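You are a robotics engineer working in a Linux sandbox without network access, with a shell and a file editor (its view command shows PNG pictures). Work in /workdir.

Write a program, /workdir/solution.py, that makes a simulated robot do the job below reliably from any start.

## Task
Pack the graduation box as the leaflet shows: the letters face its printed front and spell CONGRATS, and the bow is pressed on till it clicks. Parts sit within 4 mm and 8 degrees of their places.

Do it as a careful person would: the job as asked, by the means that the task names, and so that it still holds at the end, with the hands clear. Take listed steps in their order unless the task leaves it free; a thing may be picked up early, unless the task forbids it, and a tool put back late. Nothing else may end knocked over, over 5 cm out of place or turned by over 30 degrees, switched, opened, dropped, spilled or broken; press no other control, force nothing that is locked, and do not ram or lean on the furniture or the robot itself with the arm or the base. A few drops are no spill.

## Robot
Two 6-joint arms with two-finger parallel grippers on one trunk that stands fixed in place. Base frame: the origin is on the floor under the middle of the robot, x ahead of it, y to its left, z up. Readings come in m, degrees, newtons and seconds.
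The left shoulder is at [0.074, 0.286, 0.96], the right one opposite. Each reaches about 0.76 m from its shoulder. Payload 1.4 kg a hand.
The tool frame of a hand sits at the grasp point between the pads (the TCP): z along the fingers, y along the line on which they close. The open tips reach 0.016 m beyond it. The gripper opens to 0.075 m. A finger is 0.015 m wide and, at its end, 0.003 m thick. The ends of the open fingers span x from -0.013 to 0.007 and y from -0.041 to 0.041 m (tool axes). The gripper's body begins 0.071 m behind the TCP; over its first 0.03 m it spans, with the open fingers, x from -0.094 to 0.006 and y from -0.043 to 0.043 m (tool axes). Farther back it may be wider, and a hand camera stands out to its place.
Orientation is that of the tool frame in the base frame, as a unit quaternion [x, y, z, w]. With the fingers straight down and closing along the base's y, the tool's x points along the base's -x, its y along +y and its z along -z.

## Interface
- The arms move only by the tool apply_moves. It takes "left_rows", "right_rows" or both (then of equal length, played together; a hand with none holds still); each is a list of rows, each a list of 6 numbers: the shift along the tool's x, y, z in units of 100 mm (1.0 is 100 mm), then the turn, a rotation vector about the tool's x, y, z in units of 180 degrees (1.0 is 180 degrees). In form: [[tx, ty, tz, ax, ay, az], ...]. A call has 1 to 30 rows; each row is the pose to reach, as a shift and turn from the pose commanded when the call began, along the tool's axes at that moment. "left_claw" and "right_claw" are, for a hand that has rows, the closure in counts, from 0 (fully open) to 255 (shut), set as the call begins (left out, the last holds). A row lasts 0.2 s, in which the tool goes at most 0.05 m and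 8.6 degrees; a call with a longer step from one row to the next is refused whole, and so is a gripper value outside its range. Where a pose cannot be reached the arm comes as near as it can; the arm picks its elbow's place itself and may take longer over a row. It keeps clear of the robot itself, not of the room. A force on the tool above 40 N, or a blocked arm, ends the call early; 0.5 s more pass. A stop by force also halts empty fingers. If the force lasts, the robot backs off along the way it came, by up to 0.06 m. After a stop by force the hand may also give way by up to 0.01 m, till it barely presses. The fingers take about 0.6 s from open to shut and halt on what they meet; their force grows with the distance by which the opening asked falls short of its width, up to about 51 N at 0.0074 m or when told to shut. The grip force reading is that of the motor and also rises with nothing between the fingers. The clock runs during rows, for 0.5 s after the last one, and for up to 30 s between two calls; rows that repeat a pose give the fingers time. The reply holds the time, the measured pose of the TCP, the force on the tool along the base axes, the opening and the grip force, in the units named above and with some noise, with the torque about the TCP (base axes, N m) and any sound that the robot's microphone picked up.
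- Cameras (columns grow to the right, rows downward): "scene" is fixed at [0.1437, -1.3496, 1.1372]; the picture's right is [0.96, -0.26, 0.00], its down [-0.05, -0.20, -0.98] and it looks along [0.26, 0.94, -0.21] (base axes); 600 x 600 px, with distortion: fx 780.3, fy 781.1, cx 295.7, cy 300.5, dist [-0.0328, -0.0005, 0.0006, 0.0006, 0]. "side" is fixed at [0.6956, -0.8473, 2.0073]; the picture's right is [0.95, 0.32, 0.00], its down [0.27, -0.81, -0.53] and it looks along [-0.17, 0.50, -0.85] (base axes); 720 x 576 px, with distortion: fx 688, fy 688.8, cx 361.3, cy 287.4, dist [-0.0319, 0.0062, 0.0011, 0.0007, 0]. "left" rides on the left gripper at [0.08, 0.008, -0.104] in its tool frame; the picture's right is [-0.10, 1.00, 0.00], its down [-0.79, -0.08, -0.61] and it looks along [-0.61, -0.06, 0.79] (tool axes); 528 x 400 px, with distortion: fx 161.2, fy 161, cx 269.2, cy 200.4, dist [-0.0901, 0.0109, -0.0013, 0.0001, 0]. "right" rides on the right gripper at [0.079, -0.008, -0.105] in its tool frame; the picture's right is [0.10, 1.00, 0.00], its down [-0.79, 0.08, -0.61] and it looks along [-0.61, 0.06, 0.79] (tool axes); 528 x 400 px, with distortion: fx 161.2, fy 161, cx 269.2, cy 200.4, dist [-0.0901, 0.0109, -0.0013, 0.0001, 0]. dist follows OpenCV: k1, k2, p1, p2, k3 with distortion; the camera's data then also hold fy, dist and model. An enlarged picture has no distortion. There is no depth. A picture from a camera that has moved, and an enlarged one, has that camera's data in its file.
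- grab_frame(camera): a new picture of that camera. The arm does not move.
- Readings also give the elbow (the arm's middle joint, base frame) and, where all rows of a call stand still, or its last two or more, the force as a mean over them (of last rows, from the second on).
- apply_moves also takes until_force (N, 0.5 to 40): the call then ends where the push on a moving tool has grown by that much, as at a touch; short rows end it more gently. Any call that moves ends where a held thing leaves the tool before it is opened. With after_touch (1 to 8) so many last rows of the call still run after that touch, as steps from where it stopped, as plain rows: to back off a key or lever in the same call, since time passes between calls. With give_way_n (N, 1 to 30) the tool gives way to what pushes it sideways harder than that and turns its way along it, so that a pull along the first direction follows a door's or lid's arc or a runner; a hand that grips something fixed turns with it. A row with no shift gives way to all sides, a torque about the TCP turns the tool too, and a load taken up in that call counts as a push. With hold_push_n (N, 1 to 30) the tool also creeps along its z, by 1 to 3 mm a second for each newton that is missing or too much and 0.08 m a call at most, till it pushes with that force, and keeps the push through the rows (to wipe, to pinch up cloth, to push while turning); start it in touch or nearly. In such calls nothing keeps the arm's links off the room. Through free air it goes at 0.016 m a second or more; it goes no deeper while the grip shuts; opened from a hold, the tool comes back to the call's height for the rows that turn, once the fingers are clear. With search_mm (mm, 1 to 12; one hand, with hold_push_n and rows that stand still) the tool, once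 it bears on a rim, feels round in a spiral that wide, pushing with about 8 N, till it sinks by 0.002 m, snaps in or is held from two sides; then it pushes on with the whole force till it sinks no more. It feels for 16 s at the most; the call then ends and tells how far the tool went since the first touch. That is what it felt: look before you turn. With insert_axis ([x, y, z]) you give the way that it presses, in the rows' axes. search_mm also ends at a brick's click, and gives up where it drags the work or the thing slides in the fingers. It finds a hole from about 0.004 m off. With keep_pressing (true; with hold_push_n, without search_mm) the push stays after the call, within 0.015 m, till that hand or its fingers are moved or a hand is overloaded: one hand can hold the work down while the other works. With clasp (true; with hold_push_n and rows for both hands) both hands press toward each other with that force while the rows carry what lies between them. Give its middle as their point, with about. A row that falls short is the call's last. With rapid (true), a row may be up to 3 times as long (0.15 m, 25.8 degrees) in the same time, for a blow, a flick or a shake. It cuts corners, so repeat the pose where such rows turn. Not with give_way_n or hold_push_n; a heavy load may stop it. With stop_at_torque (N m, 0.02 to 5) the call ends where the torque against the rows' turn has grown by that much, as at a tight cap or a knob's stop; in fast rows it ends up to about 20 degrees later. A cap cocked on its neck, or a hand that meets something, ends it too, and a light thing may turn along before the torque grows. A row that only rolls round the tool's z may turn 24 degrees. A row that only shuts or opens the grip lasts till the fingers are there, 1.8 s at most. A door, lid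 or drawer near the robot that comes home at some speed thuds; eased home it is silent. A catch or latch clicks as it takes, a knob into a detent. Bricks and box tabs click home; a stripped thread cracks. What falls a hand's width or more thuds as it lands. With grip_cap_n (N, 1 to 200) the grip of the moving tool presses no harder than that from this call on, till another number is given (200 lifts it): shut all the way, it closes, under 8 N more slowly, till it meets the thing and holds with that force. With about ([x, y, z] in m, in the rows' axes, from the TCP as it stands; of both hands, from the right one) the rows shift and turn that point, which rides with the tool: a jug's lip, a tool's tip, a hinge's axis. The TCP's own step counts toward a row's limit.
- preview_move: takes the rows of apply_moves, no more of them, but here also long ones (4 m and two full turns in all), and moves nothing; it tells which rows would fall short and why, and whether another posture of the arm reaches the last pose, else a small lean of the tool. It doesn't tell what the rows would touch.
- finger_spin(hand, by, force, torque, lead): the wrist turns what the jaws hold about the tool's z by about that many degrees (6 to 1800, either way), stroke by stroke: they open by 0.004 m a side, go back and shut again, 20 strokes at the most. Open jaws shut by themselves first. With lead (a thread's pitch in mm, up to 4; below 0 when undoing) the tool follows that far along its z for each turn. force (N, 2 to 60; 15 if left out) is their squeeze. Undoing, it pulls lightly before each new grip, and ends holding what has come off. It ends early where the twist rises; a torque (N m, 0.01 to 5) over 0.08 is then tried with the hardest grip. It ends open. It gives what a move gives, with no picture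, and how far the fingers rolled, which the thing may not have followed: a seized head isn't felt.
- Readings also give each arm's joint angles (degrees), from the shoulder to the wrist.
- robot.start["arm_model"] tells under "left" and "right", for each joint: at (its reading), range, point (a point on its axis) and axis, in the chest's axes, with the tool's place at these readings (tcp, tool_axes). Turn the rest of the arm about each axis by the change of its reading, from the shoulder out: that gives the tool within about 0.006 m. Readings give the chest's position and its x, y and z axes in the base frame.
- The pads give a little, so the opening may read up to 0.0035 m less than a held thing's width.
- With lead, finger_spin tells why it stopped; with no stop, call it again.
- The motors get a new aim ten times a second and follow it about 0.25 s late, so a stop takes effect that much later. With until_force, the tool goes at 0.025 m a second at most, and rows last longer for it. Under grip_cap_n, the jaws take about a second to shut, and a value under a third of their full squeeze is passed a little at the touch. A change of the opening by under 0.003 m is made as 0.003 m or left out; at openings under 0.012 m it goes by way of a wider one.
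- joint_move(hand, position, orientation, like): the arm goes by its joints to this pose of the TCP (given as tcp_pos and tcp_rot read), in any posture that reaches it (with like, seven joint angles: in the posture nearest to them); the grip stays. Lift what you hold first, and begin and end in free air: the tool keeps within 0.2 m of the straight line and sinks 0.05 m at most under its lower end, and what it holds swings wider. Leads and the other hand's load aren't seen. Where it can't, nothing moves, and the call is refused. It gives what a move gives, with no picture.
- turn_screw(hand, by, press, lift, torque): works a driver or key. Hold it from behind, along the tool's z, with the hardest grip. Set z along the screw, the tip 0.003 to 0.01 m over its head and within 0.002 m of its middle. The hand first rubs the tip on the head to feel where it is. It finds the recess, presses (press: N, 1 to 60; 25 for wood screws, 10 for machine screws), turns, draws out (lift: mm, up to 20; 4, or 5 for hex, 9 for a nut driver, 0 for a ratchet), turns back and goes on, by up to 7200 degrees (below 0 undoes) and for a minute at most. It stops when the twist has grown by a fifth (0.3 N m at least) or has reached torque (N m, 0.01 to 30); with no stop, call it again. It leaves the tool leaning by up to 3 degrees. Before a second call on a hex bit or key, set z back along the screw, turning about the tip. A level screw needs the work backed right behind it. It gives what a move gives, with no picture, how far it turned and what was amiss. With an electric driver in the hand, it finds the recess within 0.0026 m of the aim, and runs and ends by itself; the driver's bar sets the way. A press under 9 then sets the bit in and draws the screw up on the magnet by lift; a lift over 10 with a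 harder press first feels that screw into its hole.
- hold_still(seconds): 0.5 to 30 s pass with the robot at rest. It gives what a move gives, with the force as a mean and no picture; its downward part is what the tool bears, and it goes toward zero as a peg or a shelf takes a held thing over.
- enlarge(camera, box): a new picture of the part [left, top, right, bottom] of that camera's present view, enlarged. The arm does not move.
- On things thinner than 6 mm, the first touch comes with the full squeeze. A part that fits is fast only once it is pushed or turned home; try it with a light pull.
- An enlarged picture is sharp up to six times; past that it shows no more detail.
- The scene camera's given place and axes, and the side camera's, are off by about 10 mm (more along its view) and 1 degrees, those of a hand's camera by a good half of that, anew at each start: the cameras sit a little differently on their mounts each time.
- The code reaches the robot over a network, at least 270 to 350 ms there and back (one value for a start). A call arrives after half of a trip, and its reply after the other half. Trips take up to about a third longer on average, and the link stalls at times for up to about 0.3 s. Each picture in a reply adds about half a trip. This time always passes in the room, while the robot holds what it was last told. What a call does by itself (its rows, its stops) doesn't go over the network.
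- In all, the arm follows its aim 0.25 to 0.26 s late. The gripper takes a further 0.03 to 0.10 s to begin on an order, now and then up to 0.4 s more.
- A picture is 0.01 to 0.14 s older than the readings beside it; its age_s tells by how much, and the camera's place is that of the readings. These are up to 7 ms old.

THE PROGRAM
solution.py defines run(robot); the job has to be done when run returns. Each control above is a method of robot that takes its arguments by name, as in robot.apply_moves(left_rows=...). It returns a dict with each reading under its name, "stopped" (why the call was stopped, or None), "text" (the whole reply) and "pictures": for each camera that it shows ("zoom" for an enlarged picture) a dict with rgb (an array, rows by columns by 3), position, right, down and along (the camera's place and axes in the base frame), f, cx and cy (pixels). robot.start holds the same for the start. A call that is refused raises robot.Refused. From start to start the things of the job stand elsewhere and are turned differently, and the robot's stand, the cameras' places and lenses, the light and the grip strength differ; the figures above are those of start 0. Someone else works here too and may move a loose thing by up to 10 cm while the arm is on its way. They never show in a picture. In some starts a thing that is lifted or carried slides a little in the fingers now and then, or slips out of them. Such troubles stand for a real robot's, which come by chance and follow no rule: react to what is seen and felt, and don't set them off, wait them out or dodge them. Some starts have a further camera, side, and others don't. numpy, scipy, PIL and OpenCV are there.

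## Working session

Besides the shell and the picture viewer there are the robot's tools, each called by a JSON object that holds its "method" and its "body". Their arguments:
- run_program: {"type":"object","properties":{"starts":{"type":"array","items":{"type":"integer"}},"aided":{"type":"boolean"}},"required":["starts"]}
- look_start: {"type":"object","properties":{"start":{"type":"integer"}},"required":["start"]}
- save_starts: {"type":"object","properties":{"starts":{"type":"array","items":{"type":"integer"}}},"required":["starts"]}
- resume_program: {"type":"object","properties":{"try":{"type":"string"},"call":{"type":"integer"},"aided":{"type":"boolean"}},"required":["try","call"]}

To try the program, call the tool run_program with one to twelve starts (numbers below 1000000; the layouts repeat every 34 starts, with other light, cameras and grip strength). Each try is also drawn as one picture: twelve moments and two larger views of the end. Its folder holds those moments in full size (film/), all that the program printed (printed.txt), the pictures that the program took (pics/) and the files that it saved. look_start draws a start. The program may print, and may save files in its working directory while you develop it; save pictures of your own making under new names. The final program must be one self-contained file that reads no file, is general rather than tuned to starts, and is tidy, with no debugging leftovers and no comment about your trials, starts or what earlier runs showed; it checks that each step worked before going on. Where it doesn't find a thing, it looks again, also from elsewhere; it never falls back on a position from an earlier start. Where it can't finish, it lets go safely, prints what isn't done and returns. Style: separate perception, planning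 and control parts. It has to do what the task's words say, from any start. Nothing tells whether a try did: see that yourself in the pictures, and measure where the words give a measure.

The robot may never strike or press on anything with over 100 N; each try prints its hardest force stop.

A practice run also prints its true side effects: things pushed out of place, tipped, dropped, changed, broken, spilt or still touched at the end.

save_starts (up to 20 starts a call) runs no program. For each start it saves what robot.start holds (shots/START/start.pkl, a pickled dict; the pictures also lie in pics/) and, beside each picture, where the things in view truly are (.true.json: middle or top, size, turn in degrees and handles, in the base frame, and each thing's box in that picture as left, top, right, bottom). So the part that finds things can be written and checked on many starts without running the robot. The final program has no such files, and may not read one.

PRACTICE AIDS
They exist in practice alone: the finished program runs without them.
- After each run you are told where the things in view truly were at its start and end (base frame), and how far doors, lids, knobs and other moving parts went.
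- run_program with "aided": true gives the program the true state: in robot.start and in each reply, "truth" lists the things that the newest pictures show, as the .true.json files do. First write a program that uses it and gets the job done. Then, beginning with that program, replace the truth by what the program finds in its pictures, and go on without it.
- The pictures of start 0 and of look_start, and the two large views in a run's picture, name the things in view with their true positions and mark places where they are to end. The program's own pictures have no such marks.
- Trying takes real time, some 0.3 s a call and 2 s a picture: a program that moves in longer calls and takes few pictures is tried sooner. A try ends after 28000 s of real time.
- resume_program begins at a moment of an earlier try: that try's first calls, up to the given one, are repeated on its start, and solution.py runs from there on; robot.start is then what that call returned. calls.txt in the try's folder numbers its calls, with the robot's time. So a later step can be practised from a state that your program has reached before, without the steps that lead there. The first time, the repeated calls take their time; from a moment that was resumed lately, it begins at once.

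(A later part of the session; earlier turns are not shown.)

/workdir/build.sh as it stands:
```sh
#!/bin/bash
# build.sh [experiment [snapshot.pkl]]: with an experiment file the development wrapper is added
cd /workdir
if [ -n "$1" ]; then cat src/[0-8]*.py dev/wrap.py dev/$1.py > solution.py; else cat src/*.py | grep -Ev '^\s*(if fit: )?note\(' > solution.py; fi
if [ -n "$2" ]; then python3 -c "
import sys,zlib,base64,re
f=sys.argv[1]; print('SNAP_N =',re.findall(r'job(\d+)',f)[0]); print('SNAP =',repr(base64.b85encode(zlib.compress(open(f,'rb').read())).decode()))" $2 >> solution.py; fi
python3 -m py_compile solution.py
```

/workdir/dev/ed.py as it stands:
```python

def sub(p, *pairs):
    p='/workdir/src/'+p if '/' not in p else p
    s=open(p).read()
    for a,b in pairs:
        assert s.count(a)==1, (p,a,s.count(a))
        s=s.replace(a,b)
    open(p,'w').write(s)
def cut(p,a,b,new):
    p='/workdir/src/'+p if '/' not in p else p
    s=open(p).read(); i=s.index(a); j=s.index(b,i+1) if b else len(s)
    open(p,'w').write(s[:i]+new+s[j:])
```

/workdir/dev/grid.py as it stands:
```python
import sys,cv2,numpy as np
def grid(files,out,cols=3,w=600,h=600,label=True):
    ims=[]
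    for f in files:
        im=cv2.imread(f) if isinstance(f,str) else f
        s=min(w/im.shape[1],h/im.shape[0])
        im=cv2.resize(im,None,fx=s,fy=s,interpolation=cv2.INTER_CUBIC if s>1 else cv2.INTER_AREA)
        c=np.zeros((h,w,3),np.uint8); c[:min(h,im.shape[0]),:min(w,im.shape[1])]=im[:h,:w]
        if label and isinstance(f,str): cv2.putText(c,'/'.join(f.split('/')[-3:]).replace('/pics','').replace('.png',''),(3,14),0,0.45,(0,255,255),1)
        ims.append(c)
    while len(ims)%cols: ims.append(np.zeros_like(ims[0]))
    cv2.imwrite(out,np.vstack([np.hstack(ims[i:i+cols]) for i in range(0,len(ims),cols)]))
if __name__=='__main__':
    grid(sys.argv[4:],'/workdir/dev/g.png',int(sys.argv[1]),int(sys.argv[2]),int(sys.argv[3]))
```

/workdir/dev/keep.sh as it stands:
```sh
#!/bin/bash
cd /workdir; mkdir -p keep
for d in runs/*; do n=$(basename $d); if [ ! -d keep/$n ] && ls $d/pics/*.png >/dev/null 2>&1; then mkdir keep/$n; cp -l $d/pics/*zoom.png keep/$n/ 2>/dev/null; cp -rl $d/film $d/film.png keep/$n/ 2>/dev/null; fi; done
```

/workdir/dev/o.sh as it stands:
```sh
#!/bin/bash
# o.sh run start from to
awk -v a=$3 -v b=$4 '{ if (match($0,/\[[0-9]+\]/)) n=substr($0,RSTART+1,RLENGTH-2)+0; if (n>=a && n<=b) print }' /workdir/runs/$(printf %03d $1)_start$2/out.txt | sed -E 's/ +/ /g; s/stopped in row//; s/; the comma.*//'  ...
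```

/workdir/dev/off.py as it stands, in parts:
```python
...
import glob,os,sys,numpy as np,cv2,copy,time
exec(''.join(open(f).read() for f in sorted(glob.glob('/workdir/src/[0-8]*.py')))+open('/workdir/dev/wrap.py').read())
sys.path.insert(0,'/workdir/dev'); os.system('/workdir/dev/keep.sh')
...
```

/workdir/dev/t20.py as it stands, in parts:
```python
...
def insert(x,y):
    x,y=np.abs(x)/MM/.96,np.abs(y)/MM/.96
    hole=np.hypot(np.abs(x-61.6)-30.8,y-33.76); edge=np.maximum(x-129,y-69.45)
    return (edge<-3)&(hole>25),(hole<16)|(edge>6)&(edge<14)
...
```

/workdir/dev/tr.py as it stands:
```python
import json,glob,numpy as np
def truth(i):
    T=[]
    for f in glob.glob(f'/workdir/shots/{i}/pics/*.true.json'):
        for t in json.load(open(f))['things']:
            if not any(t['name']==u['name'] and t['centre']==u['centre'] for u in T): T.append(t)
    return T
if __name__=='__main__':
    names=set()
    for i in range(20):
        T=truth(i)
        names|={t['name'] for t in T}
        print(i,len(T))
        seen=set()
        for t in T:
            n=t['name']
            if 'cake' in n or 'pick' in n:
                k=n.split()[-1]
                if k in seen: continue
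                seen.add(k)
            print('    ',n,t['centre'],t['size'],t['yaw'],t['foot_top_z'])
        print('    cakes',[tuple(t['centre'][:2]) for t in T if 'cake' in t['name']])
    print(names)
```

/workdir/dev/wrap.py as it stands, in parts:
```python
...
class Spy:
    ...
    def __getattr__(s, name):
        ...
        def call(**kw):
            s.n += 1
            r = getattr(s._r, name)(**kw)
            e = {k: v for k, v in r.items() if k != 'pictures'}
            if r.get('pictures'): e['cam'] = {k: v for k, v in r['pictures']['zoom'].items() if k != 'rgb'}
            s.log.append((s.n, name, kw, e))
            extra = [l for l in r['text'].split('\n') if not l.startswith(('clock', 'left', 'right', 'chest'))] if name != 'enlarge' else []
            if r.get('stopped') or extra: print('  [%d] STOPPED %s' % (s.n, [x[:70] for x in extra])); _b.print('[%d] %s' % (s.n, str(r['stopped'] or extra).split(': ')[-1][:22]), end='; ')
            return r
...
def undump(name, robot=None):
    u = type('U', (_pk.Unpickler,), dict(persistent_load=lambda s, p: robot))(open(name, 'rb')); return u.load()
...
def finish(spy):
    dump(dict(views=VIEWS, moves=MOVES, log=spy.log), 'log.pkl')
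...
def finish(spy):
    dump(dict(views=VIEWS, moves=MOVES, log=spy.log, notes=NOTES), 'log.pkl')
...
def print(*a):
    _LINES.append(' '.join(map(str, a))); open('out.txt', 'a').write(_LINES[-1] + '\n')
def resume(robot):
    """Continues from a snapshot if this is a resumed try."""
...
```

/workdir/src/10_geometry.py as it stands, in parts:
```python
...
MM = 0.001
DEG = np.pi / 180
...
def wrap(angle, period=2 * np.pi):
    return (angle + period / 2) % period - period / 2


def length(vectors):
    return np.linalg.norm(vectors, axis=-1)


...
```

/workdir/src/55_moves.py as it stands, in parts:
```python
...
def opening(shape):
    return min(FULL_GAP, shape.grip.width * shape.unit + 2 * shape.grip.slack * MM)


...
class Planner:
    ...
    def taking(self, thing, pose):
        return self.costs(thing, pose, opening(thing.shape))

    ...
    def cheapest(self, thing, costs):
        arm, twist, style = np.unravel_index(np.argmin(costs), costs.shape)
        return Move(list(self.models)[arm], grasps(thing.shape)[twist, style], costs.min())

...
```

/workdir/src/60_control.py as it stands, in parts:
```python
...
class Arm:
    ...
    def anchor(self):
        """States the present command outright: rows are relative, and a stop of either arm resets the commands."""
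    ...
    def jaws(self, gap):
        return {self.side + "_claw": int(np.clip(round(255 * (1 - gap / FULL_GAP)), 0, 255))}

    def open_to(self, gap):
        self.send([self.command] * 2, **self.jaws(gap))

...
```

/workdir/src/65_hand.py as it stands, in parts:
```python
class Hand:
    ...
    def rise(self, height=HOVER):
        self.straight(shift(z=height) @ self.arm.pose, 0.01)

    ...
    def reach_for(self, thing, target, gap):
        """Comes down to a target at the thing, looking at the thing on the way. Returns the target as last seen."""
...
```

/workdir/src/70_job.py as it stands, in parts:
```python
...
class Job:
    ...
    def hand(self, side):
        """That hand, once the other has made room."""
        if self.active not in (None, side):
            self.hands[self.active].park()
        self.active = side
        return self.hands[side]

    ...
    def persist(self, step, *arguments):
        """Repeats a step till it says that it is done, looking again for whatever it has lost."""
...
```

```bash
cd /workdir; dev/o.sh 44 3 275 345; dev/o.sh 44 8 405 427
```

```text
[277] hold lemon cake sup 0.75 n 143 d 0.3 1.8 -1.3 | 3.1 -2.1 1.4 | truth -2.6 2.6 4.3 yaw -21.9
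[278] locate box sup 0.94 n 185 d -2.0 1.3 1.1 | 0.0 -0.0 -0.2 | truth -2.2 2.5 3.4 yaw -89.8
[278] miss lemon cake max 3.5 z 32.5 32.5
[279] hover lemon cake err 0.3 1.4 -0.1 | 0.1 0.1 -0.2 gap 36.5 grip 2.6 F 0.1 -0.3 1.0 J3 66
[281] hold lemon cake sup 0.71 n 140 d -0.3 1.8 -1.9 | 3.8 -0.7 1.1 | truth -2.2 2.3 1.2 yaw -22.3
[282] locate box sup 0.97 n 195 d 0.0 0.5 -0.7 | 0.0 0.0 0.1 | truth -2.1 2.9 2.7 yaw -89.8
[282] miss lemon cake max 0.6 z 0.0 0.0
 [283] STOPPED [' 6 (left hand): the held thing left the tool
[285] hold lemon cake sup 0.87 n 143 d 0.7 1.0 -0.7 | 1.8 -2.6 1.4 | truth -2.4 2.5 3.1 yaw -21.5
[289] hold lemon cake sup 0.75 n 142 d 0.7 1.4 -0.4 | 1.9 -3.1 1.4 | truth -2.7 2.2 2.3 yaw -21.5
[290] locate box sup 0.93 n 184 d 0.1 -0.6 0.6 | 0.0 -0.0 -0.0 | truth -2.0 2.3 3.2 yaw -89.8
[290] miss lemon cake max 0.9 z 34.8 34.8
[291] hover lemon cake err -1.8 -0.3 -2.5 | -0.0 0.2 -0.3 gap 35.6 grip 0.8 F -0.1 -0.2 1.7 J3 64
[293] hold lemon cake sup 0.78 n 141 d 0.4 0.8 -0.7 | 1.5 -2.3 1.0 | truth -2.4 2.4 2.5 yaw -22.4
[294] locate box sup 0.99 n 192 d -0.3 0.7 -0.2 | 0.0 0.0 0.0 | truth -2.2 3.0 3.0 yaw -89.8
[294] miss lemon cake max 1.9 z -2.8 -2.8
[295] seated lemon cake err -2.1 -0.4 -1.4 | -0.1 0.2 -0.1 gap 35.6 grip 1.1 F 0.2 0.3 1.3 J3 67
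[297] hold lemon cake sup 0.79 n 141 d 1.0 0.8 -0.0 | 2.0 -2.2 1.4 | truth -1.5 1.7 1.7 yaw -21.8
[297] miss lemon cake max 1.8 z -1.0 -1.0
[300] locate lemon cake sup 0.55 n 190 d 4.1 -5.1 -6.5 | -0.5 -0.3 -0.8 | truth 2.1 -3.1 -4.0 yaw 22.3
[301] locate box sup 0.95 n 190 d 0.3 -0.1 0.1 | 0.0 0.0 0.0 | truth -1.9 2.9 3.1 yaw -89.8
[302] locate lemon cake sup 0.56 n 193 d 0.2 -0.3 -0.6 | -0.5 -0.3 0.1 | truth 2.6 -3.4 -4.6 yaw 22.4
== lemon cake left tilt 16 cost 3.5
[306] locate lemon cake sup 0.42 n 248 d -2.5 3.9 3.4 | -0.3 -0.1 0.0 | truth 0.2 0.4 -1.2 yaw 22.4
[308] locate lemon cake sup 0.55 n 238 d 2.1 -1.0 -1.3 | -0.2 -0.3 0.2 | truth 2.3 -0.6 -2.6 yaw -22.3
[310] down lemon cake err -1.6 -0.2 2.1 | 0.0 0.2 -0.0 gap 59.6 grip 0.1 F -0.3 -0.1 2.7 J3 69
[312] locate lemon cake sup 0.50 n 216 d 0.5 -0.3 0.7 | -0.4 -0.2 -0.1 | truth 2.8 -0.8 -1.9 yaw -22.4
 [313] STOPPED [' 2 (left hand): the held thing left the tool
[314] gripped lemon cake err -1.9 1.8 1.5 | 0.3 0.3 0.0 gap 35.5 grip 1.5 F 0.5 0.6 -0.3 J3 69
[319] hold lemon cake sup 0.74 n 146 d -3.3 3.2 2.7 | -0.2 -0.5 0.3 | truth -0.9 0.8 1.2 yaw 22.5
[320] locate box sup 0.97 n 180 d -0.2 -0.2 -0.1 | 0.0 0.0 -0.0 | truth -2.1 2.7 3.0 yaw -89.8
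[320] miss lemon cake max 5.2 z 37.1 37.1
[321] hover lemon cake err 2.5 -0.2 0.9 | -0.3 -0.4 -0.2 gap 35.5 grip 1.5 F -3.0 1.9 -0.4 J3 65
[323] hold lemon cake sup 0.68 n 139 d -3.8 3.1 2.0 | 0.4 1.2 0.2 | truth -0.6 0.8 0.2 yaw -22.3
[324] locate box sup 0.98 n 191 d 0.0 0.1 -0.2 | 0.0 0.0 -0.0 | truth -2.1 2.8 2.7 yaw -89.8
[324] miss lemon cake max 2.5 z 0.3 0.3
[326] hover lemon cake err -1.2 1.0 -1.3 | 0.2 0.5 0.1 gap 35.5 grip 1.6 F 1.1 0.1 0.8 J3 69
[328] hold lemon cake sup 0.68 n 139 d -3.7 3.2 1.9 | 0.8 1.1 0.3 | truth -0.7 1.0 0.4 yaw -21.8
[329] locate box sup 0.97 n 193 d 0.2 0.3 -0.1 | 0.1 0.0 0.0 | truth -1.9 3.2 2.6 yaw -89.8
[329] miss lemon cake max 1.4 z -1.3 -1.3
[330] seated lemon cake err -1.1 -0.5 -0.3 | 0.2 0.1 -0.0 gap 35.5 grip 1.5 F 0.5 0.8 1.6 J3 71
[332] hold lemon cake sup 0.77 n 142 d -3.4 1.9 2.0 | -0.9 0.7 -0.6 | truth -0.9 -0.1 0.9 yaw 21.6
[332] miss lemon cake max 2.2 z -0.2 -0.2
[335] locate lemon cake sup 0.53 n 238 d 3.0 -2.2 -5.0 | -0.3 -0.4 1.2 | truth 1.9 -1.7 -3.0 yaw -22.3
[336] locate box sup 0.97 n 189 d -0.0 -0.4 0.4 | 0.0 -0.0 0.0 | truth -1.9 2.8 2.9 yaw -89.8
[337] locate lemon cake sup 0.49 n 208 d 0.4 0.1 -0.8 | -0.3 -0.5 0.2 | truth 2.3 -2.0 -3.4 yaw -22.2
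[337] result lemon cake 4.2 2.1 -5.8 yaw -14.4 False
== lemon cake left tilt 20 cost 2.4
[341] locate lemon cake sup 0.41 n 238 d -2.1 1.4 0.8 | -0.3 -0.0 -0.3 | truth 0.3 -0.6 -2.6 yaw -22.5
[343] locate lemon cake sup 0.54 n 226 d 1.8 -1.6 -0.2 | -0.4 -0.3 0.1 | truth 2.0 -2.2 -2.8 yaw -22.4
[345] down lemon cake err -0.7 0.9 2.6 | 0.2 -0.1 0.0 gap 60.5 grip 0.1 F -0.7 0.0 2.1 J3 76
[405] locate red velvet sup 0.88 n 243 d -0.4 0.5 -0.5 | 0.1 -0.0 0.1 | truth -1.9 0.5 0.2 yaw -22.1
[407] down red velvet err -0.3 0.6 -1.0 | 0.1 0.2 -0.1 gap 60.2 grip 0.0 F 1.1 0.3 1.2 J3 100
[409] locate red velvet sup 0.84 n 218 d -0.6 -0.0 -0.6 | 0.1 0.3 -0.2 | truth -2.4 0.5 -0.5 yaw -22.3
 [411] STOPPED [' 1 (left hand): the held thing left the tool
[411] gripped red velvet err 0.7 1.2 -0.6 | 0.7 -0.0 -0.5 gap 35.9 grip 0.1 F 0.8 0.3 0.7 J3 101
[416] hold red velvet sup 0.84 n 147 d 0.9 -0.5 -1.4 | 0.5 -0.3 -2.6 | truth -0.2 -0.8 -0.3 yaw 21.8
[417] locate box sup 0.84 n 208 d 1.0 -1.3 0.1 | -0.1 0.0 -0.1 | truth -1.1 -0.7 -0.2 yaw 90.0
[417] miss red velvet max 2.1 z 48.5 48.5
[418] hover red velvet err 1.1 0.3 -0.1 | 0.0 0.1 0.0 gap 35.9 grip 0.9 F 0.6 0.0 0.1 J3 72
[420] hold red velvet sup 0.69 n 149 d 0.9 -0.7 -1.5 | 0.3 -0.1 -2.8 | truth -0.6 -1.1 -1.4 yaw 21.9
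[421] locate box sup 0.98 n 203 d -0.7 0.4 -0.6 | -0.0 0.0 0.0 | truth -1.7 -0.4 -0.9 yaw 90.0
[421] miss red velvet max 1.4 z -0.6 -0.6
[422] seated red velvet err 0.1 1.1 -0.2 | 0.2 0.1 0.2 gap 35.9 grip 1.0 F 0.5 -0.4 0.7 J3 74
[424] hold red velvet sup 0.69 n 152 d 1.1 -0.6 -1.2 | 0.1 -0.2 -3.5 | truth -0.0 -0.4 -1.7 yaw -22.4
[424] miss red velvet max 1.4 z -0.2 -0.2
[427] locate red velvet sup 0.31 n 239 d 3.0 -2.8 -4.9 | -0.4 -0.1 -1.4 | truth 3.1 -2.9 -6.2 yaw 21.2
[427] LOST red velvet cake
```

```bash
cd /workdir/dev; cat > t65.py <<'E'
from off import *
for d in sorted(sum([glob.glob('/workdir/runs/%s*'%a) for a in sys.argv[1:]],[])):
    try: L=undump(d+'/log.pkl')
    except Exception: continue
    G={e[0]:e for e in L['log']}; out=[]
    for x in L.get('notes',[]):
        if x['kind']=='gripped' and 'cake' in x['name']:
            c=x['call']; s='left' if 'left_rows' in G[c][2] else 'right'; a=c
            while G[a-1][1]!='enlarge': a-=1
            hd=[(G[i][2].get('grip_cap_n'),round(75*(1-G[i][2][s+'_claw']/255),1) if s+'_claw' in G[i][2] else '',len(G[i][2][s+'_rows'])) for i in range(a,c+1)]
            out.append(' '.join('%.0f/%.0f%s'%(G[i][3][s+'_finger_gap']/MM,G[i][3][s+'_gripper_force'],'S' if G[i][3]['stopped'] else '') for i in range(a,c+2) if i in G and G[i][1]!='enlarge'))
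    if out: print(d[-11:],hd,' | '.join(out[:11]))
E
python3 t65.py 040 041 042 043_start4 044_start3 044_start8 044_start6
```

```text
041_start37 [(4, 0.0, 2)] 36/3 36/2 | 35/3 35/3 | 35/3 35/4 | 36/3 36/3 | 35/4 35/4 | 36/3 36/2
/043_start4 [(4, 36.5, 2), (None, '', 4)] 37/4 36/4 36/5 | 37/11 36/5S 36/5 | 37/6 36/4S 36/4 | 38/3 35/6S 35/6 | 34/3S 37/1 37/1 | 36/5 36/4S 36/5 | 37/2 37/3 37/3 | 36/5S 36/5 36/6 | 39/11 36/4S 36/4
/044_start3 [(4, 35.9, 2), (None, '', 4)] 35/4S 35/4 35/4 | 36/3 36/4 36/3 | 36/4 36/4 36/4 | 35/3S 35/3 35/3 | 37/3 36/3 36/2 | 35/2S 35/2 35/2 | 34/3S 36/2 36/1 | 36/2 36/2S 36/2 | 36/0S 36/1 36/0 | 36/0S 36/1 36/1 | 35/12 36/0S 36/1
/044_start6 [(4, 35.3, 2), (None, '', 4)] 34/4S 34/4 34/4 | 37/3 37/3 37/3 | 35/4 35/4 35/4 | 36/4 36/4 36/4 | 35/3S 35/4 35/3 | 35/4S 35/3 35/4 | 35/4S 35/4 35/5 | 34/5S 34/5 34/5 | 35/4 35/4 35/4 | 35/4S 35/4 35/5
/044_start8 [(4, 35.9, 2), (None, '', 4)] 36/3 36/3 36/3 | 33/5S 36/1 36/2 | 35/4S 35/4 35/5 | 35/3S 35/3 35/3 | 38/14 35/4S 35/4 | 36/3 36/2 36/3 | 36/3 36/4 36/4 | 37/2 36/0S 36/1 | 35/4S 35/4 35/4 | 37/12 35/4S 35/4
```

```bash
cd /workdir; ls runs/044_start3/job* | head -30 | tr '\n' ' ' | sed 's#runs/044_start3/##g'; cat > dev/x9.py <<'E'
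def run(robot):
    import traceback
    try:
        spy, job = resume(robot); sc = job.scene
        cakes = sorted(sc.cakes, key=lambda c: length(c.middle - job.arms['left'].model.base))
        plans = [(4, 6.3), (2, 3.5), (1, 3), (2, 99), (200, 1.5), (3, 4.5)]
        for cake, (cap, sq) in zip(cakes, plans):
            def step():
                mv = job.planner.cheapest(cake, job.planner.taking(cake, cake.pose)); h = job.hand(mv.side); arm = h.arm; s = arm.side
                h.reach_for(cake, cake.pose @ mv.grasp, opening(cake.shape)); w = 44.8 * cake.shape.unit
                print('#### cap', cap, 'squash', sq, 'width %.1f' % (w / MM))
                for i in range(6):
                    r = spy.apply_moves(**{s + '_rows': [[0, 0, 0.002 * (-1) ** i, 0, 0, 0]]}, grip_cap_n=cap, **arm.jaws(w - sq * MM)); t0 = arm.reply['clock']; seq = [r]
                    for k in range(7):
                        r = spy.preview_move(**{s + '_rows': [[0] * 6]})
                        if s + '_finger_gap' not in r: r = spy.hold_still(seconds=0.5)
                        seq.append(r)
                    print('# t %.1f %.1f' % (seq[0]['clock'] - t0, seq[-1]['clock'] - t0), ' '.join('%.1f/%.0f%s' % ((w - r[s + '_finger_gap']) / MM, r[s + '_gripper_force'], 'S' if r['stopped'] else '') for r in seq))
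                    arm.open_to(w + (0.018 if i < 2 else 0.006))
                arm.open_to(opening(cake.shape)); h.rise()
                return True
            job.persist(step)
    except Trouble as e: _b.print('TROUBLE', e)
    except Exception as e: print(traceback.format_exc()); _b.print('CRASH', repr(e)[:100])
    finally: finish(_b._SPY)
E
./build.sh x9 $(ls -tr runs/044_start3/job*.pkl | head -1); ls -tr runs/044_start3/job*.pkl | head -1
```

```text
job108.pkl job135.pkl job165.pkl job196.pkl job224.pkl job259.pkl job337.pkl job377.pkl job407.pkl job437.pkl job467.pkl job497.pkl job527.pkl job557.pkl job587.pkl job84.pkl runs/044_start3/job84.pkl
```

{"method": "resume_program", "body": {"try": "044_start3", "call": 84, "aided": true}}

```text
start 3: the program ran to its end; ended at 836 s after 647 calls; force stops 0; side effects: grad cake broken; picture: runs/045_start3/film.png
truly, at the start (base frame, m): graduation gift box middle [0.538, -0.024, 0.742], turned -86.0 degrees; card insert middle [0.673, -0.426, 0.747], turned -149.0 degrees; chocolate bite cake middle [0.688, 0.021, 0.75], turned -100.0 degrees; lemon bite cake middle [0.378, 0.496, 0.75], turned -88.0 degrees; red velvet bite cake middle [0.362, 0.048, 0.75], turned 63.0 degrees; lemon bite cake middle [0.683, 0.132, 0.75], turned 96.0 degrees; lemon bite cake middle [0.418, 0.285, 0.75], turned -112.0 degrees; red velvet bite cake middle [0.431, 0.378, 0.75], turned 80.0 degrees; lemon bite cake middle [0.449, 0.163, 0.75], turned 138.0 degrees; chocolate bite cake middle [0.556, 0.197, 0.75], turned 13.0 degrees; red letter pick middle [0.384, -0.328, 0.761], turned -92.0 degrees; orange letter pick middle [0.433, -0.378, 0.761], turned -92.0 degrees; yellow letter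 pick middle [0.389, -0.231, 0.761], turned -92.0 degrees; green letter pick middle [0.437, -0.281, 0.761], turned -92.0 degrees; teal letter pick middle [0.382, -0.376, 0.761], turned -92.0 degrees; blue letter pick middle [0.438, -0.232, 0.761], turned -92.0 degrees
truly, at the end (base frame, m): graduation gift box middle [0.538, -0.024, 0.742], turned -86.0 degrees; card insert middle [0.673, -0.426, 0.747], turned -149.0 degrees; chocolate bite cake middle [0.688, 0.021, 0.75], turned -100.0 degrees; lemon bite cake middle [0.378, 0.496, 0.75], turned -88.0 degrees; red velvet bite cake middle [0.363, 0.048, 0.75], turned 70.0 degrees; lemon bite cake middle [0.683, 0.132, 0.75], turned 96.0 degrees; lemon bite cake middle [0.418, 0.286, 0.75], turned -112.0 degrees; red velvet bite cake middle [0.43, 0.379, 0.75], turned 81.0 degrees; lemon bite cake middle [0.449, 0.164, 0.75], turned 138.0 degrees; chocolate bite cake middle [0.556, 0.198, 0.75], turned 13.0 degrees; red letter pick middle [0.384, -0.328, 0.761], turned -92.0 degrees; orange letter pick middle [0.433, -0.378, 0.761], turned -92.0 degrees; yellow letter pick middle [0.389, -0.231, 0.761], turned -92.0 degrees; green letter pick middle [0.437, -0.281, 0.761], turned -92.0 degrees; teal letter pick middle [0.382, -0.376, 0.761], turned -92.0 degrees; blue letter pick middle [0.438, -0.232, 0.761], turned -92.0 degrees
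 in reac; [531] ['every row is in reac; [533] ['every row is in reac; [535] ['every row is in reac; [537] ['every row is in reac; [539] ['every row is in reac; [543] ['every row is in reac; [545] ['every row is in reac; [547] ['every row is in reac; [549] ['every row is in reac; [551] ['every row is in reac; [553] ['every row is in reac; [555] ['every row is in reac; [559] ['every row is in reac; [561] ['every row is in reac; [563] ['every row is in reac; [565] ['every row is in reac; [567] ['every row is in reac; [569] ['every row is in reac; [571] ['every row is in reac; [575] ['every row is in reac; [577] ['every row is in reac; [579] ['every row is in reac; [581] ['every row is in reac; [583] ['every row is in reac; [585] ['every row is in reac; [587] ['every row is in reac; [591] ['every row is in reac; [593] ['every row is in reac; [595] ['every row is in reac; [597] ['every row is in reac; [599] ['every row is in reac; [601] ['every row is in reac; [603] ['every row is in reac; [607] ['every row is in reac; [609] ['every row is in reac; [611] ['every row is in reac; [613] ['every row is in reac; [615] ['every row is in reac; [617] ['every row is in reac; [619] ['every row is in reac; [634] the held thing left th; [635] ['every row is in reac; [637] ['every row is in reac; [639] ['every row is in reac; [641] ['every row is in reac; [643] ['every row is in reac; [645] ['every row is in reac; [647] ['every row is in reac; [651] ['every row is in reac; [653] ['every row is in reac; [655] ['every row is in reac; [657] ['every row is in reac; [659] ['every row is in reac; [661] ['every row is in reac; [663] ['every row is in reac; [667] ['every row is in reac; [669] ['every row is in reac; [671] ['every row is in reac; [673] ['every row is in reac; [675] ['every row is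 in reac; [677] ['every row is in reac; [679] ['every row is in reac; [683] ['every row is in reac; [685] ['every row is in reac; [687] ['every row is in reac; [689] ['every row is in reac; [691] ['every row is in reac; [693] ['every row is in reac; [695] ['every row is in reac; [699] ['every row is in reac; [701] ['every row is in reac; [703] ['every row is in reac; [705] ['every row is in reac; [707] ['every row is in reac; [709] ['every row is in reac; [711] ['every row is in reac; [715] ['every row is in reac; [717] ['every row is in reac; [719] ['every row is in reac; [721] ['every row is in reac; [723] ['every row is in reac; [725] ['every row is in reac; [727] ['every row is in reac;
```

```bash
cd /workdir; grep '^#' $(ls -td runs/* | head -1)/out.txt
```

```text
#### cap 4 squash 6.3 width 42.0
# t 3.0 14.6 5.6/4 5.9/3 5.9/3 5.8/3 5.9/3 5.9/2 5.8/3 5.9/2
# t 2.4 14.0 5.5/4 5.8/3 5.8/3 5.8/3 5.8/3 5.8/2 5.8/3 5.8/2
# t 2.4 14.1 5.3/6 5.9/3 5.9/3 5.9/3 5.9/3 5.9/3 5.9/3 5.9/3
# t 1.6 13.2 5.4/6 6.1/4 6.1/3 6.1/2 6.1/3 6.1/3 6.1/3 6.1/3
# t 1.6 13.5 6.0/4 6.2/3 6.2/3 6.2/3 6.2/4 6.2/3 6.2/4 6.2/2
# t 1.4 13.1 5.0/7 6.0/3 6.0/3 6.0/3 6.0/3 6.0/3 6.0/3 6.0/3
#### cap 2 squash 3.5 width 42.0
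# t 3.2 14.8 3.5/1S 3.5/1 3.5/1 3.5/1 3.5/1 3.5/2 3.5/1 3.5/1
# t 2.1 13.7 2.3/2 3.2/0 3.1/1 3.1/1 3.1/0 3.1/1 3.1/0 3.1/0
# t 2.2 13.7 3.5/11 3.1/0 3.1/0 3.1/1 3.1/1 3.1/0 3.1/1 3.1/0
# t 1.2 12.8 3.0/1 3.1/0 3.1/0 3.1/0 3.1/0 3.1/0 3.1/0 3.2/0
# t 1.4 13.1 3.4/12 3.2/0 3.2/0 3.2/0 3.2/0 3.2/0 3.2/1 3.2/1
# t 1.4 13.0 3.8/1 4.0/1 4.0/0 4.0/1 4.0/0 4.0/1 4.0/1 4.0/0
#### cap 1 squash 3 width 42.0
# t 2.7 14.4 2.6/0 2.8/1 2.8/0 2.8/1 2.8/1 2.8/1 2.8/1 2.8/1
# t 2.0 13.6 2.5/1 2.6/1 2.6/1 2.6/1 2.6/1 2.6/1 2.6/1 2.6/1
# t 2.3 13.8 2.4/2 2.5/1 2.5/1 2.5/0 2.5/1 2.5/1 2.5/1 2.5/1
# t 1.5 13.0 1.4/0 3.0/2 3.0/1 3.0/1 3.0/0 3.0/1 3.0/1 3.0/1
# t 1.5 12.9 3.2/8 2.5/0 2.5/0 2.5/0 2.5/0 2.5/0 2.5/0 2.5/0
# t 1.4 13.0 3.2/0 3.4/1 3.4/1 3.4/0 3.4/1 3.4/0 3.4/0 3.4/1
#### cap 2 squash 99 width 42.0
# t 2.8 14.5 2.8/2 2.9/2 2.9/1 2.9/1 2.9/2 2.9/2 2.9/1 2.9/1
# t 2.2 13.7 2.5/1 7.0/6 7.0/5 7.0/6 7.0/5 7.0/5 7.0/5 7.0/5
# t 2.6 14.3 2.6/1 7.1/5 7.1/5 7.1/5 7.1/6 7.1/5 7.1/5 7.1/5
# t 2.4 14.3 7.0/6 7.2/5 7.2/5 7.2/5 7.2/4 7.2/5 7.2/5 7.2/4
# t 2.2 14.0 7.0/7 7.4/6 7.4/5 7.4/5 7.4/5 7.4/5 7.4/5 7.4/5
# t 1.4 13.1 4.1/6 4.9/2 4.9/2 4.9/2 4.9/2 4.9/2 4.9/2 4.9/2
#### cap 200 squash 1.5 width 42.0
# t 1.7 13.3 1.8/1 1.8/0 1.8/0 1.8/0 1.8/0 1.8/0 1.8/1 1.8/1
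# t 1.2 12.8 1.7/1 1.7/0 1.7/0 1.7/0 1.7/0 1.7/1 1.7/1 1.7/0
# t 1.2 12.9 1.6/1 1.6/0 1.6/1 1.6/0 1.6/1 1.6/0 1.6/0 1.6/0
# t 1.3 13.0 1.4/0 1.4/0 1.4/1 1.4/0 1.4/1 1.4/0 1.4/1 1.4/0
# t 1.2 12.8 1.4/1 1.4/0 1.4/0 1.4/0 1.4/0 1.4/1 1.4/1 1.4/0
# t 1.1 12.6 1.4/1 1.4/0 1.4/0 1.4/0 1.4/0 1.4/0 1.4/0 1.4/0
#### cap 3 squash 4.5 width 42.0
# t 3.2 15.2 6.4/4S 4.0/2 4.0/1 4.0/1 4.0/1 4.0/2 4.0/1 4.0/2
# t 2.4 14.1 4.8/10 4.1/1 4.1/0 4.1/0 4.1/0 4.1/0 4.1/0 4.1/1
# t 2.3 14.1 9.0/23 4.0/0 4.0/0 4.0/0 4.0/0 4.0/0 4.0/1 4.0/1
# t 1.7 13.2 5.8/2 5.8/1 5.8/1 5.8/1 5.8/1 5.8/1 5.8/1 5.8/1
# t 1.4 13.0 5.4/2 5.6/1 5.6/1 5.6/1 5.6/1 5.6/1 5.6/1 5.6/1
# t 1.6 13.3 5.3/1 5.4/1 5.4/1 5.4/1 5.4/1 5.4/1 5.4/1 5.4/1
```

```bash
cd /workdir; cat > dev/x9.py <<'E'
STEPS = [1.7, -1.5, -4.7]
def run(robot):
    import traceback
    try:
        spy, job = resume(robot); sc = job.scene
        cakes = sorted(sc.cakes, key=lambda c: length(c.middle - job.arms['left'].model.base))
        for cake in cakes[:6]:
            def step():
                mv = job.planner.cheapest(cake, job.planner.taking(cake, cake.pose)); h = job.hand(mv.side); arm = h.arm; s = arm.side
                h.reach_for(cake, cake.pose @ mv.grasp, opening(cake.shape)); w = 44.8 * cake.shape.unit; out = []
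                for i in range(6):
                    seq = [spy.apply_moves(**{s + '_rows': [[0] * 6]}, grip_cap_n=200, **arm.jaws(w + d * MM)) for d in STEPS]
                    F = [spy.hold_still(seconds=0.5) for k in range(4)]
                    out.append(' '.join('%.1f/%.0f%s' % ((w - r[s + '_finger_gap']) / MM, r[s + '_gripper_force'], 'S' if r['stopped'] else '') for r in seq[1:]) + ' >%.1f/%.1f' % ((w - F[-1][s + '_finger_gap']) / MM, np.mean([r[s + '_gripper_force'] for r in F])))
                    arm.open_to(w + 0.012)
                print('#', ' | '.join(out))
                arm.open_to(opening(cake.shape)); h.rise()
                return True
            job.persist(step)
    except Trouble as e: _b.print('TROUBLE', e)
    except Exception as e: print(traceback.format_exc()); _b.print('CRASH', repr(e)[:100])
    finally: finish(_b._SPY)
E
./build.sh x9 runs/044_start3/job84.pkl
```

```text
(no output)
```

{"method": "resume_program", "body": {"try": "044_start3", "call": 84, "aided": true}}

```text
start 3: the program ran to its end; ended at 686 s after 359 calls; force stops 0; side effects: grad cake broken; grad cake broken; grad cake broken; grad cake broken; grad cake broken; grad cake broken; picture: runs/046_start3/film.png
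truly, at the start (base frame, m): graduation gift box middle [0.538, -0.024, 0.742], turned -86.0 degrees; card insert middle [0.673, -0.426, 0.747], turned -149.0 degrees; chocolate bite cake middle [0.688, 0.021, 0.75], turned -100.0 degrees; lemon bite cake middle [0.378, 0.496, 0.75], turned -88.0 degrees; red velvet bite cake middle [0.362, 0.048, 0.75], turned 63.0 degrees; lemon bite cake middle [0.683, 0.132, 0.75], turned 96.0 degrees; lemon bite cake middle [0.418, 0.285, 0.75], turned -112.0 degrees; red velvet bite cake middle [0.431, 0.378, 0.75], turned 80.0 degrees; lemon bite cake middle [0.449, 0.163, 0.75], turned 138.0 degrees; chocolate bite cake middle [0.556, 0.197, 0.75], turned 13.0 degrees; red letter pick middle [0.384, -0.328, 0.761], turned -92.0 degrees; orange letter pick middle [0.433, -0.378, 0.761], turned -92.0 degrees; yellow letter pick middle [0.389, -0.231, 0.761], turned -92.0 degrees; green letter pick middle [0.437, -0.281, 0.761], turned -92.0 degrees; teal letter pick middle [0.382, -0.376, 0.761], turned -92.0 degrees; blue letter pick middle [0.438, -0.232, 0.761], turned -92.0 degrees
truly, at the end (base frame, m): graduation gift box middle [0.538, -0.024, 0.742], turned -86.0 degrees; card insert middle [0.673, -0.426, 0.747], turned -149.0 degrees; chocolate bite cake middle [0.688, 0.021, 0.75], turned -100.0 degrees; lemon bite cake middle [0.378, 0.495, 0.75], turned -88.0 degrees; red velvet bite cake middle [0.362, 0.046, 0.75], turned 70.0 degrees; lemon bite cake middle [0.683, 0.132, 0.75], turned 96.0 degrees; lemon bite cake middle [0.418, 0.284, 0.75], turned -112.0 degrees; red velvet bite cake middle [0.431, 0.376, 0.75], turned 81.0 degrees; lemon bite cake middle [0.449, 0.164, 0.75], turned 138.0 degrees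; chocolate bite cake middle [0.556, 0.199, 0.75], turned 13.0 degrees; red letter pick middle [0.384, -0.328, 0.761], turned -92.0 degrees; orange letter pick middle [0.433, -0.378, 0.761], turned -92.0 degrees; yellow letter pick middle [0.389, -0.231, 0.761], turned -92.0 degrees; green letter pick middle [0.437, -0.281, 0.761], turned -92.0 degrees; teal letter pick middle [0.382, -0.376, 0.761], turned -92.0 degrees; blue letter pick middle [0.438, -0.232, 0.761], turned -92.0 degrees
[96] the held thing left th; [112] the held thing left th; [120] the held thing left th; [128] the held thing left th; [136] the held thing left th; [156] the held thing left th; [164] the held thing left th; [283] the held thing left th; [284] the held thing left th; [336] the held thing left th; [344] the held thing left th; [396] the held thing left th; [404] the held thing left th; [412] the held thing left th; [420] the held thing left th; [428] the held thing left th;
```

```bash
cd /workdir; grep '^#' $(ls -td runs/* | head -1)/out.txt
```

```text
# 0.4/0 5.5/2S >5.5/2.5 | 1.4/0 5.9/3 >5.9/3.0 | 1.8/1 5.3/2S >5.3/2.4 | 1.3/0 5.8/2S >5.8/2.8 | 1.6/0 5.2/2S >5.2/2.0 | 1.3/0 4.2/0S >4.9/0.6
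# 1.8/0 5.3/3S >5.3/2.5 | 1.3/0 12.2/11S >4.9/0.8 | 1.9/0 4.8/1 >4.8/0.4 | 1.8/0 4.7/1 >4.7/0.6 | 1.7/0 4.6/0 >4.6/0.6 | 1.6/0 4.6/1 >4.6/0.5
# 1.4/0 4.2/0 >5.0/0.6 | 1.0/0 4.9/1 >4.9/0.3 | 1.9/0 4.8/0 >4.8/0.7 | 1.8/0 4.7/1 >4.7/0.6 | 1.7/0 4.6/0 >4.6/0.6 | 1.6/0 4.6/0 >4.6/0.3
# 1.4/1 5.8/3 >5.8/3.5 | 1.6/1S 5.0/3S >5.0/3.2 | 3.0/1 7.0/5 >4.3/0.2 | 1.3/0 4.3/0 >4.3/0.2 | 1.3/0 4.3/0 >4.3/0.0 | 1.3/0 4.3/0 >4.3/0.1
# 1.3/0 5.8/3S >5.8/2.5 | 1.8/1 5.4/2S >5.4/2.0 | 1.3/0 5.0/0 >5.0/0.4 | 1.0/0 4.9/0 >4.9/0.3 | 1.0/0 4.9/0 >4.9/0.2 | 1.9/0 4.8/0 >4.8/0.5
# 1.7/1 5.3/2S >5.2/2.6 | 3.4/2 6.0/3S >6.0/3.2 | 0.4/0 5.3/3S >5.3/2.2 | 8.6/13 5.5/2S >5.5/2.4 | 1.4/0 4.9/3S >4.2/0.5 | 1.2/0 6.6/2 >4.7/0.7
```

```bash
cd /workdir; python3 - <<'E'
import sys; sys.path.insert(0,'dev')
from ed import *
sub('/workdir/dev/wrap.py',("; _b.print('[%d] %s' % (s.n, str(r['stopped'] or extra).split(': ')[-1][:22]), end='; ')","\n            if (r.get('stopped') or extra) and any(np.any(v) for k, v in kw.items() if 'rows' in k): _b.print('[%d] %s' % (s.n, str(r['stopped'] or extra).split(': ')[-1][:22]), end='; ')"))
E
cat > dev/x9.py <<'E'
PLANS = [(1, 3, 2), (2, 3.5, 8), (2, 99, 8), (1, 99, 2)] * 2
def run(robot):
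    import traceback
    try:
        spy, job = resume(robot); sc = job.scene
        cakes = sorted(sc.cakes, key=lambda c: length(c.middle - job.arms['left'].model.base))
        for cake, (cap, sq, n) in zip(cakes, PLANS):
            def step():
                mv = job.planner.cheapest(cake, job.planner.taking(cake, cake.pose)); h = job.hand(mv.side); arm = h.arm; s = arm.side
                h.reach_for(cake, cake.pose @ mv.grasp, opening(cake.shape)); w = 44.8 * cake.shape.unit; out = []; q = arm.joints
                for i in range(40):
                    a = spy.apply_moves(**{s + '_rows': [[0] * 6] * n}, grip_cap_n=cap, **arm.jaws(w - sq * MM)); b = spy.hold_still(seconds=0.8)
                    out.append([(w - a[s + '_finger_gap']) / MM, a[s + '_gripper_force'], (w - b[s + '_finger_gap']) / MM, 2 * b[s + '_gripper_force'], bool(a['stopped'])])
                    arm.open_to(w + 0.012)
                    if np.abs(arm.joints - q).max() > 0.7 * DEG: arm.anchor()
                print('# cap', cap, 'sq', sq, 'rows', n)
                for nm, col in zip(['s1', 'F1', 's2', '2F', 'st'], np.array(out).T): print('#', nm, ''.join('0123456789abcdefghijklmnopqrstuvwxyz'[int(np.clip(round(x), 0, 35))] for x in col))
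                arm.open_to(opening(cake.shape)); h.rise()
                return True
            job.persist(step)
    except Trouble as e: _b.print('TROUBLE', e)
    except Exception as e: print(traceback.format_exc()); _b.print('CRASH', repr(e)[:100])
    finally: finish(_b._SPY)
E
./build.sh x9 runs/044_start3/job84.pkl
```

```text
(no output)
```

{"method": "resume_program", "body": {"try": "044_start3", "call": 84}}

```text
start 3: the program ran to its end; ended at 2172 s after 1087 calls; force stops 0; side effects: none; picture: runs/047_start3/film.png
truly, at the start (base frame, m): graduation gift box middle [0.538, -0.024, 0.742], turned -86.0 degrees; card insert middle [0.673, -0.426, 0.747], turned -149.0 degrees; chocolate bite cake middle [0.688, 0.021, 0.75], turned -100.0 degrees; lemon bite cake middle [0.378, 0.496, 0.75], turned -88.0 degrees; red velvet bite cake middle [0.362, 0.048, 0.75], turned 63.0 degrees; lemon bite cake middle [0.683, 0.132, 0.75], turned 96.0 degrees; lemon bite cake middle [0.418, 0.285, 0.75], turned -112.0 degrees; red velvet bite cake middle [0.431, 0.378, 0.75], turned 80.0 degrees; lemon bite cake middle [0.449, 0.163, 0.75], turned 138.0 degrees; chocolate bite cake middle [0.556, 0.197, 0.75], turned 13.0 degrees; red letter pick middle [0.384, -0.328, 0.761], turned -92.0 degrees; orange letter pick middle [0.433, -0.378, 0.761], turned -92.0 degrees; yellow letter pick middle [0.389, -0.231, 0.761], turned -92.0 degrees; green letter pick middle [0.437, -0.281, 0.761], turned -92.0 degrees; teal letter pick middle [0.382, -0.376, 0.761], turned -92.0 degrees; blue letter pick middle [0.438, -0.232, 0.761], turned -92.0 degrees
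truly, at the end (base frame, m): graduation gift box middle [0.538, -0.024, 0.742], turned -86.0 degrees; card insert middle [0.673, -0.426, 0.747], turned -149.0 degrees; chocolate bite cake middle [0.69, 0.018, 0.75], turned -92.0 degrees; lemon bite cake middle [0.378, 0.496, 0.75], turned -88.0 degrees; red velvet bite cake middle [0.361, 0.047, 0.75], turned 69.0 degrees; lemon bite cake middle [0.688, 0.131, 0.75], turned 102.0 degrees; lemon bite cake middle [0.418, 0.285, 0.75], turned -112.0 degrees; red velvet bite cake middle [0.431, 0.377, 0.75], turned 80.0 degrees; lemon bite cake middle [0.449, 0.163, 0.75], turned 138.0 degrees; chocolate bite cake middle [0.556, 0.199, 0.75], turned 13.0 degrees; red letter pick middle [0.384, -0.328, 0.761], turned -92.0 degrees; orange letter pick middle [0.433, -0.378, 0.761], turned -92.0 degrees; yellow letter pick middle [0.389, -0.231, 0.761], turned -92.0 degrees; green letter pick middle [0.437, -0.281, 0.761], turned -92.0 degrees; teal letter pick middle [0.382, -0.376, 0.761], turned -92.0 degrees; blue letter pick middle [0.438, -0.232, 0.761], turned -92.0 degrees
```

```bash
cd /workdir; grep '^#' $(ls -td runs/* | head -1)/out.txt
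```

```text
# cap 1 sq 3 rows 2
# s1 5223333333233343332243333342333333322623
# F1 600011011001111000011100017101001101020a
# s2 3333333333233343332343333323333333322323
# 2F 1011121012012121210120111201221100001010
# st 1010110000000001000001000000011100000100
# cap 2 sq 3.5 rows 8
# s1 4436666644536664646366664646366366636666
# F1 1002233211203321303033231213032123303333
# s2 4433333344533334343333334343333333333333
# 2F 3311010111311102111311112121110101101101
# st 1111111101101110101011110101011011101111
# cap 2 sq 99 rows 8
# s1 677677777776a585757575757575957575757575
# F1 3443434554436131222121212221402122212222
# s2 677677777776a585757575757575957575757575
# 2F 588888888985a342323333415233724262535253
# st 0000000000000000000000000000000000000000
# cap 1 sq 99 rows 2
# s1 1223322533323533333537559576577779766795
# F1 1111111211112211111202114232134244221331
# s2 3223322533323533333597559576577779766795
# 2F 3231231622311621233355317243146457432473
# st 0000000000000000000000000000000000000000
# cap 1 sq 3 rows 2
# s1 3333233333333223333333323333333333333223
# F1 1111111121111111121111110121111101121110
# s2 3333233333333223333333323333333333333223
# 2F 2113223233212112223212223222322112321222
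# st 1101011011100001101111001100111001100001
# cap 2 sq 3.5 rows 8
# s1 4656333334546633445b833353b433533333b335
# F1 1323010121212200101951101190001000019001
# s2 4353333334543333445333345334435333333345
# 2F 2121101112322210113111213001123100001012
# st 1111111010101110000111000010010000001000
# cap 2 sq 99 rows 8
# s1 7786667776866976686866677666666666766666
# F1 6554435453533432363633343333333233333322
# s2 7786667776866876686866677666666666766666
# 2F b9a66899a5b67b756b7b55577566557567766645
# st 0000000000000000000000000000000000000000
# cap 1 sq 99 rows 2
# s1 1221335523533253323333353223333223333235
# F1 1211112211311241111111121111110111110112
# s2 5221335523533253323333353223333223333235
# 2F 5220335423532241222212352111222221131124
# st 0000000000000000000000000000000000000000
```

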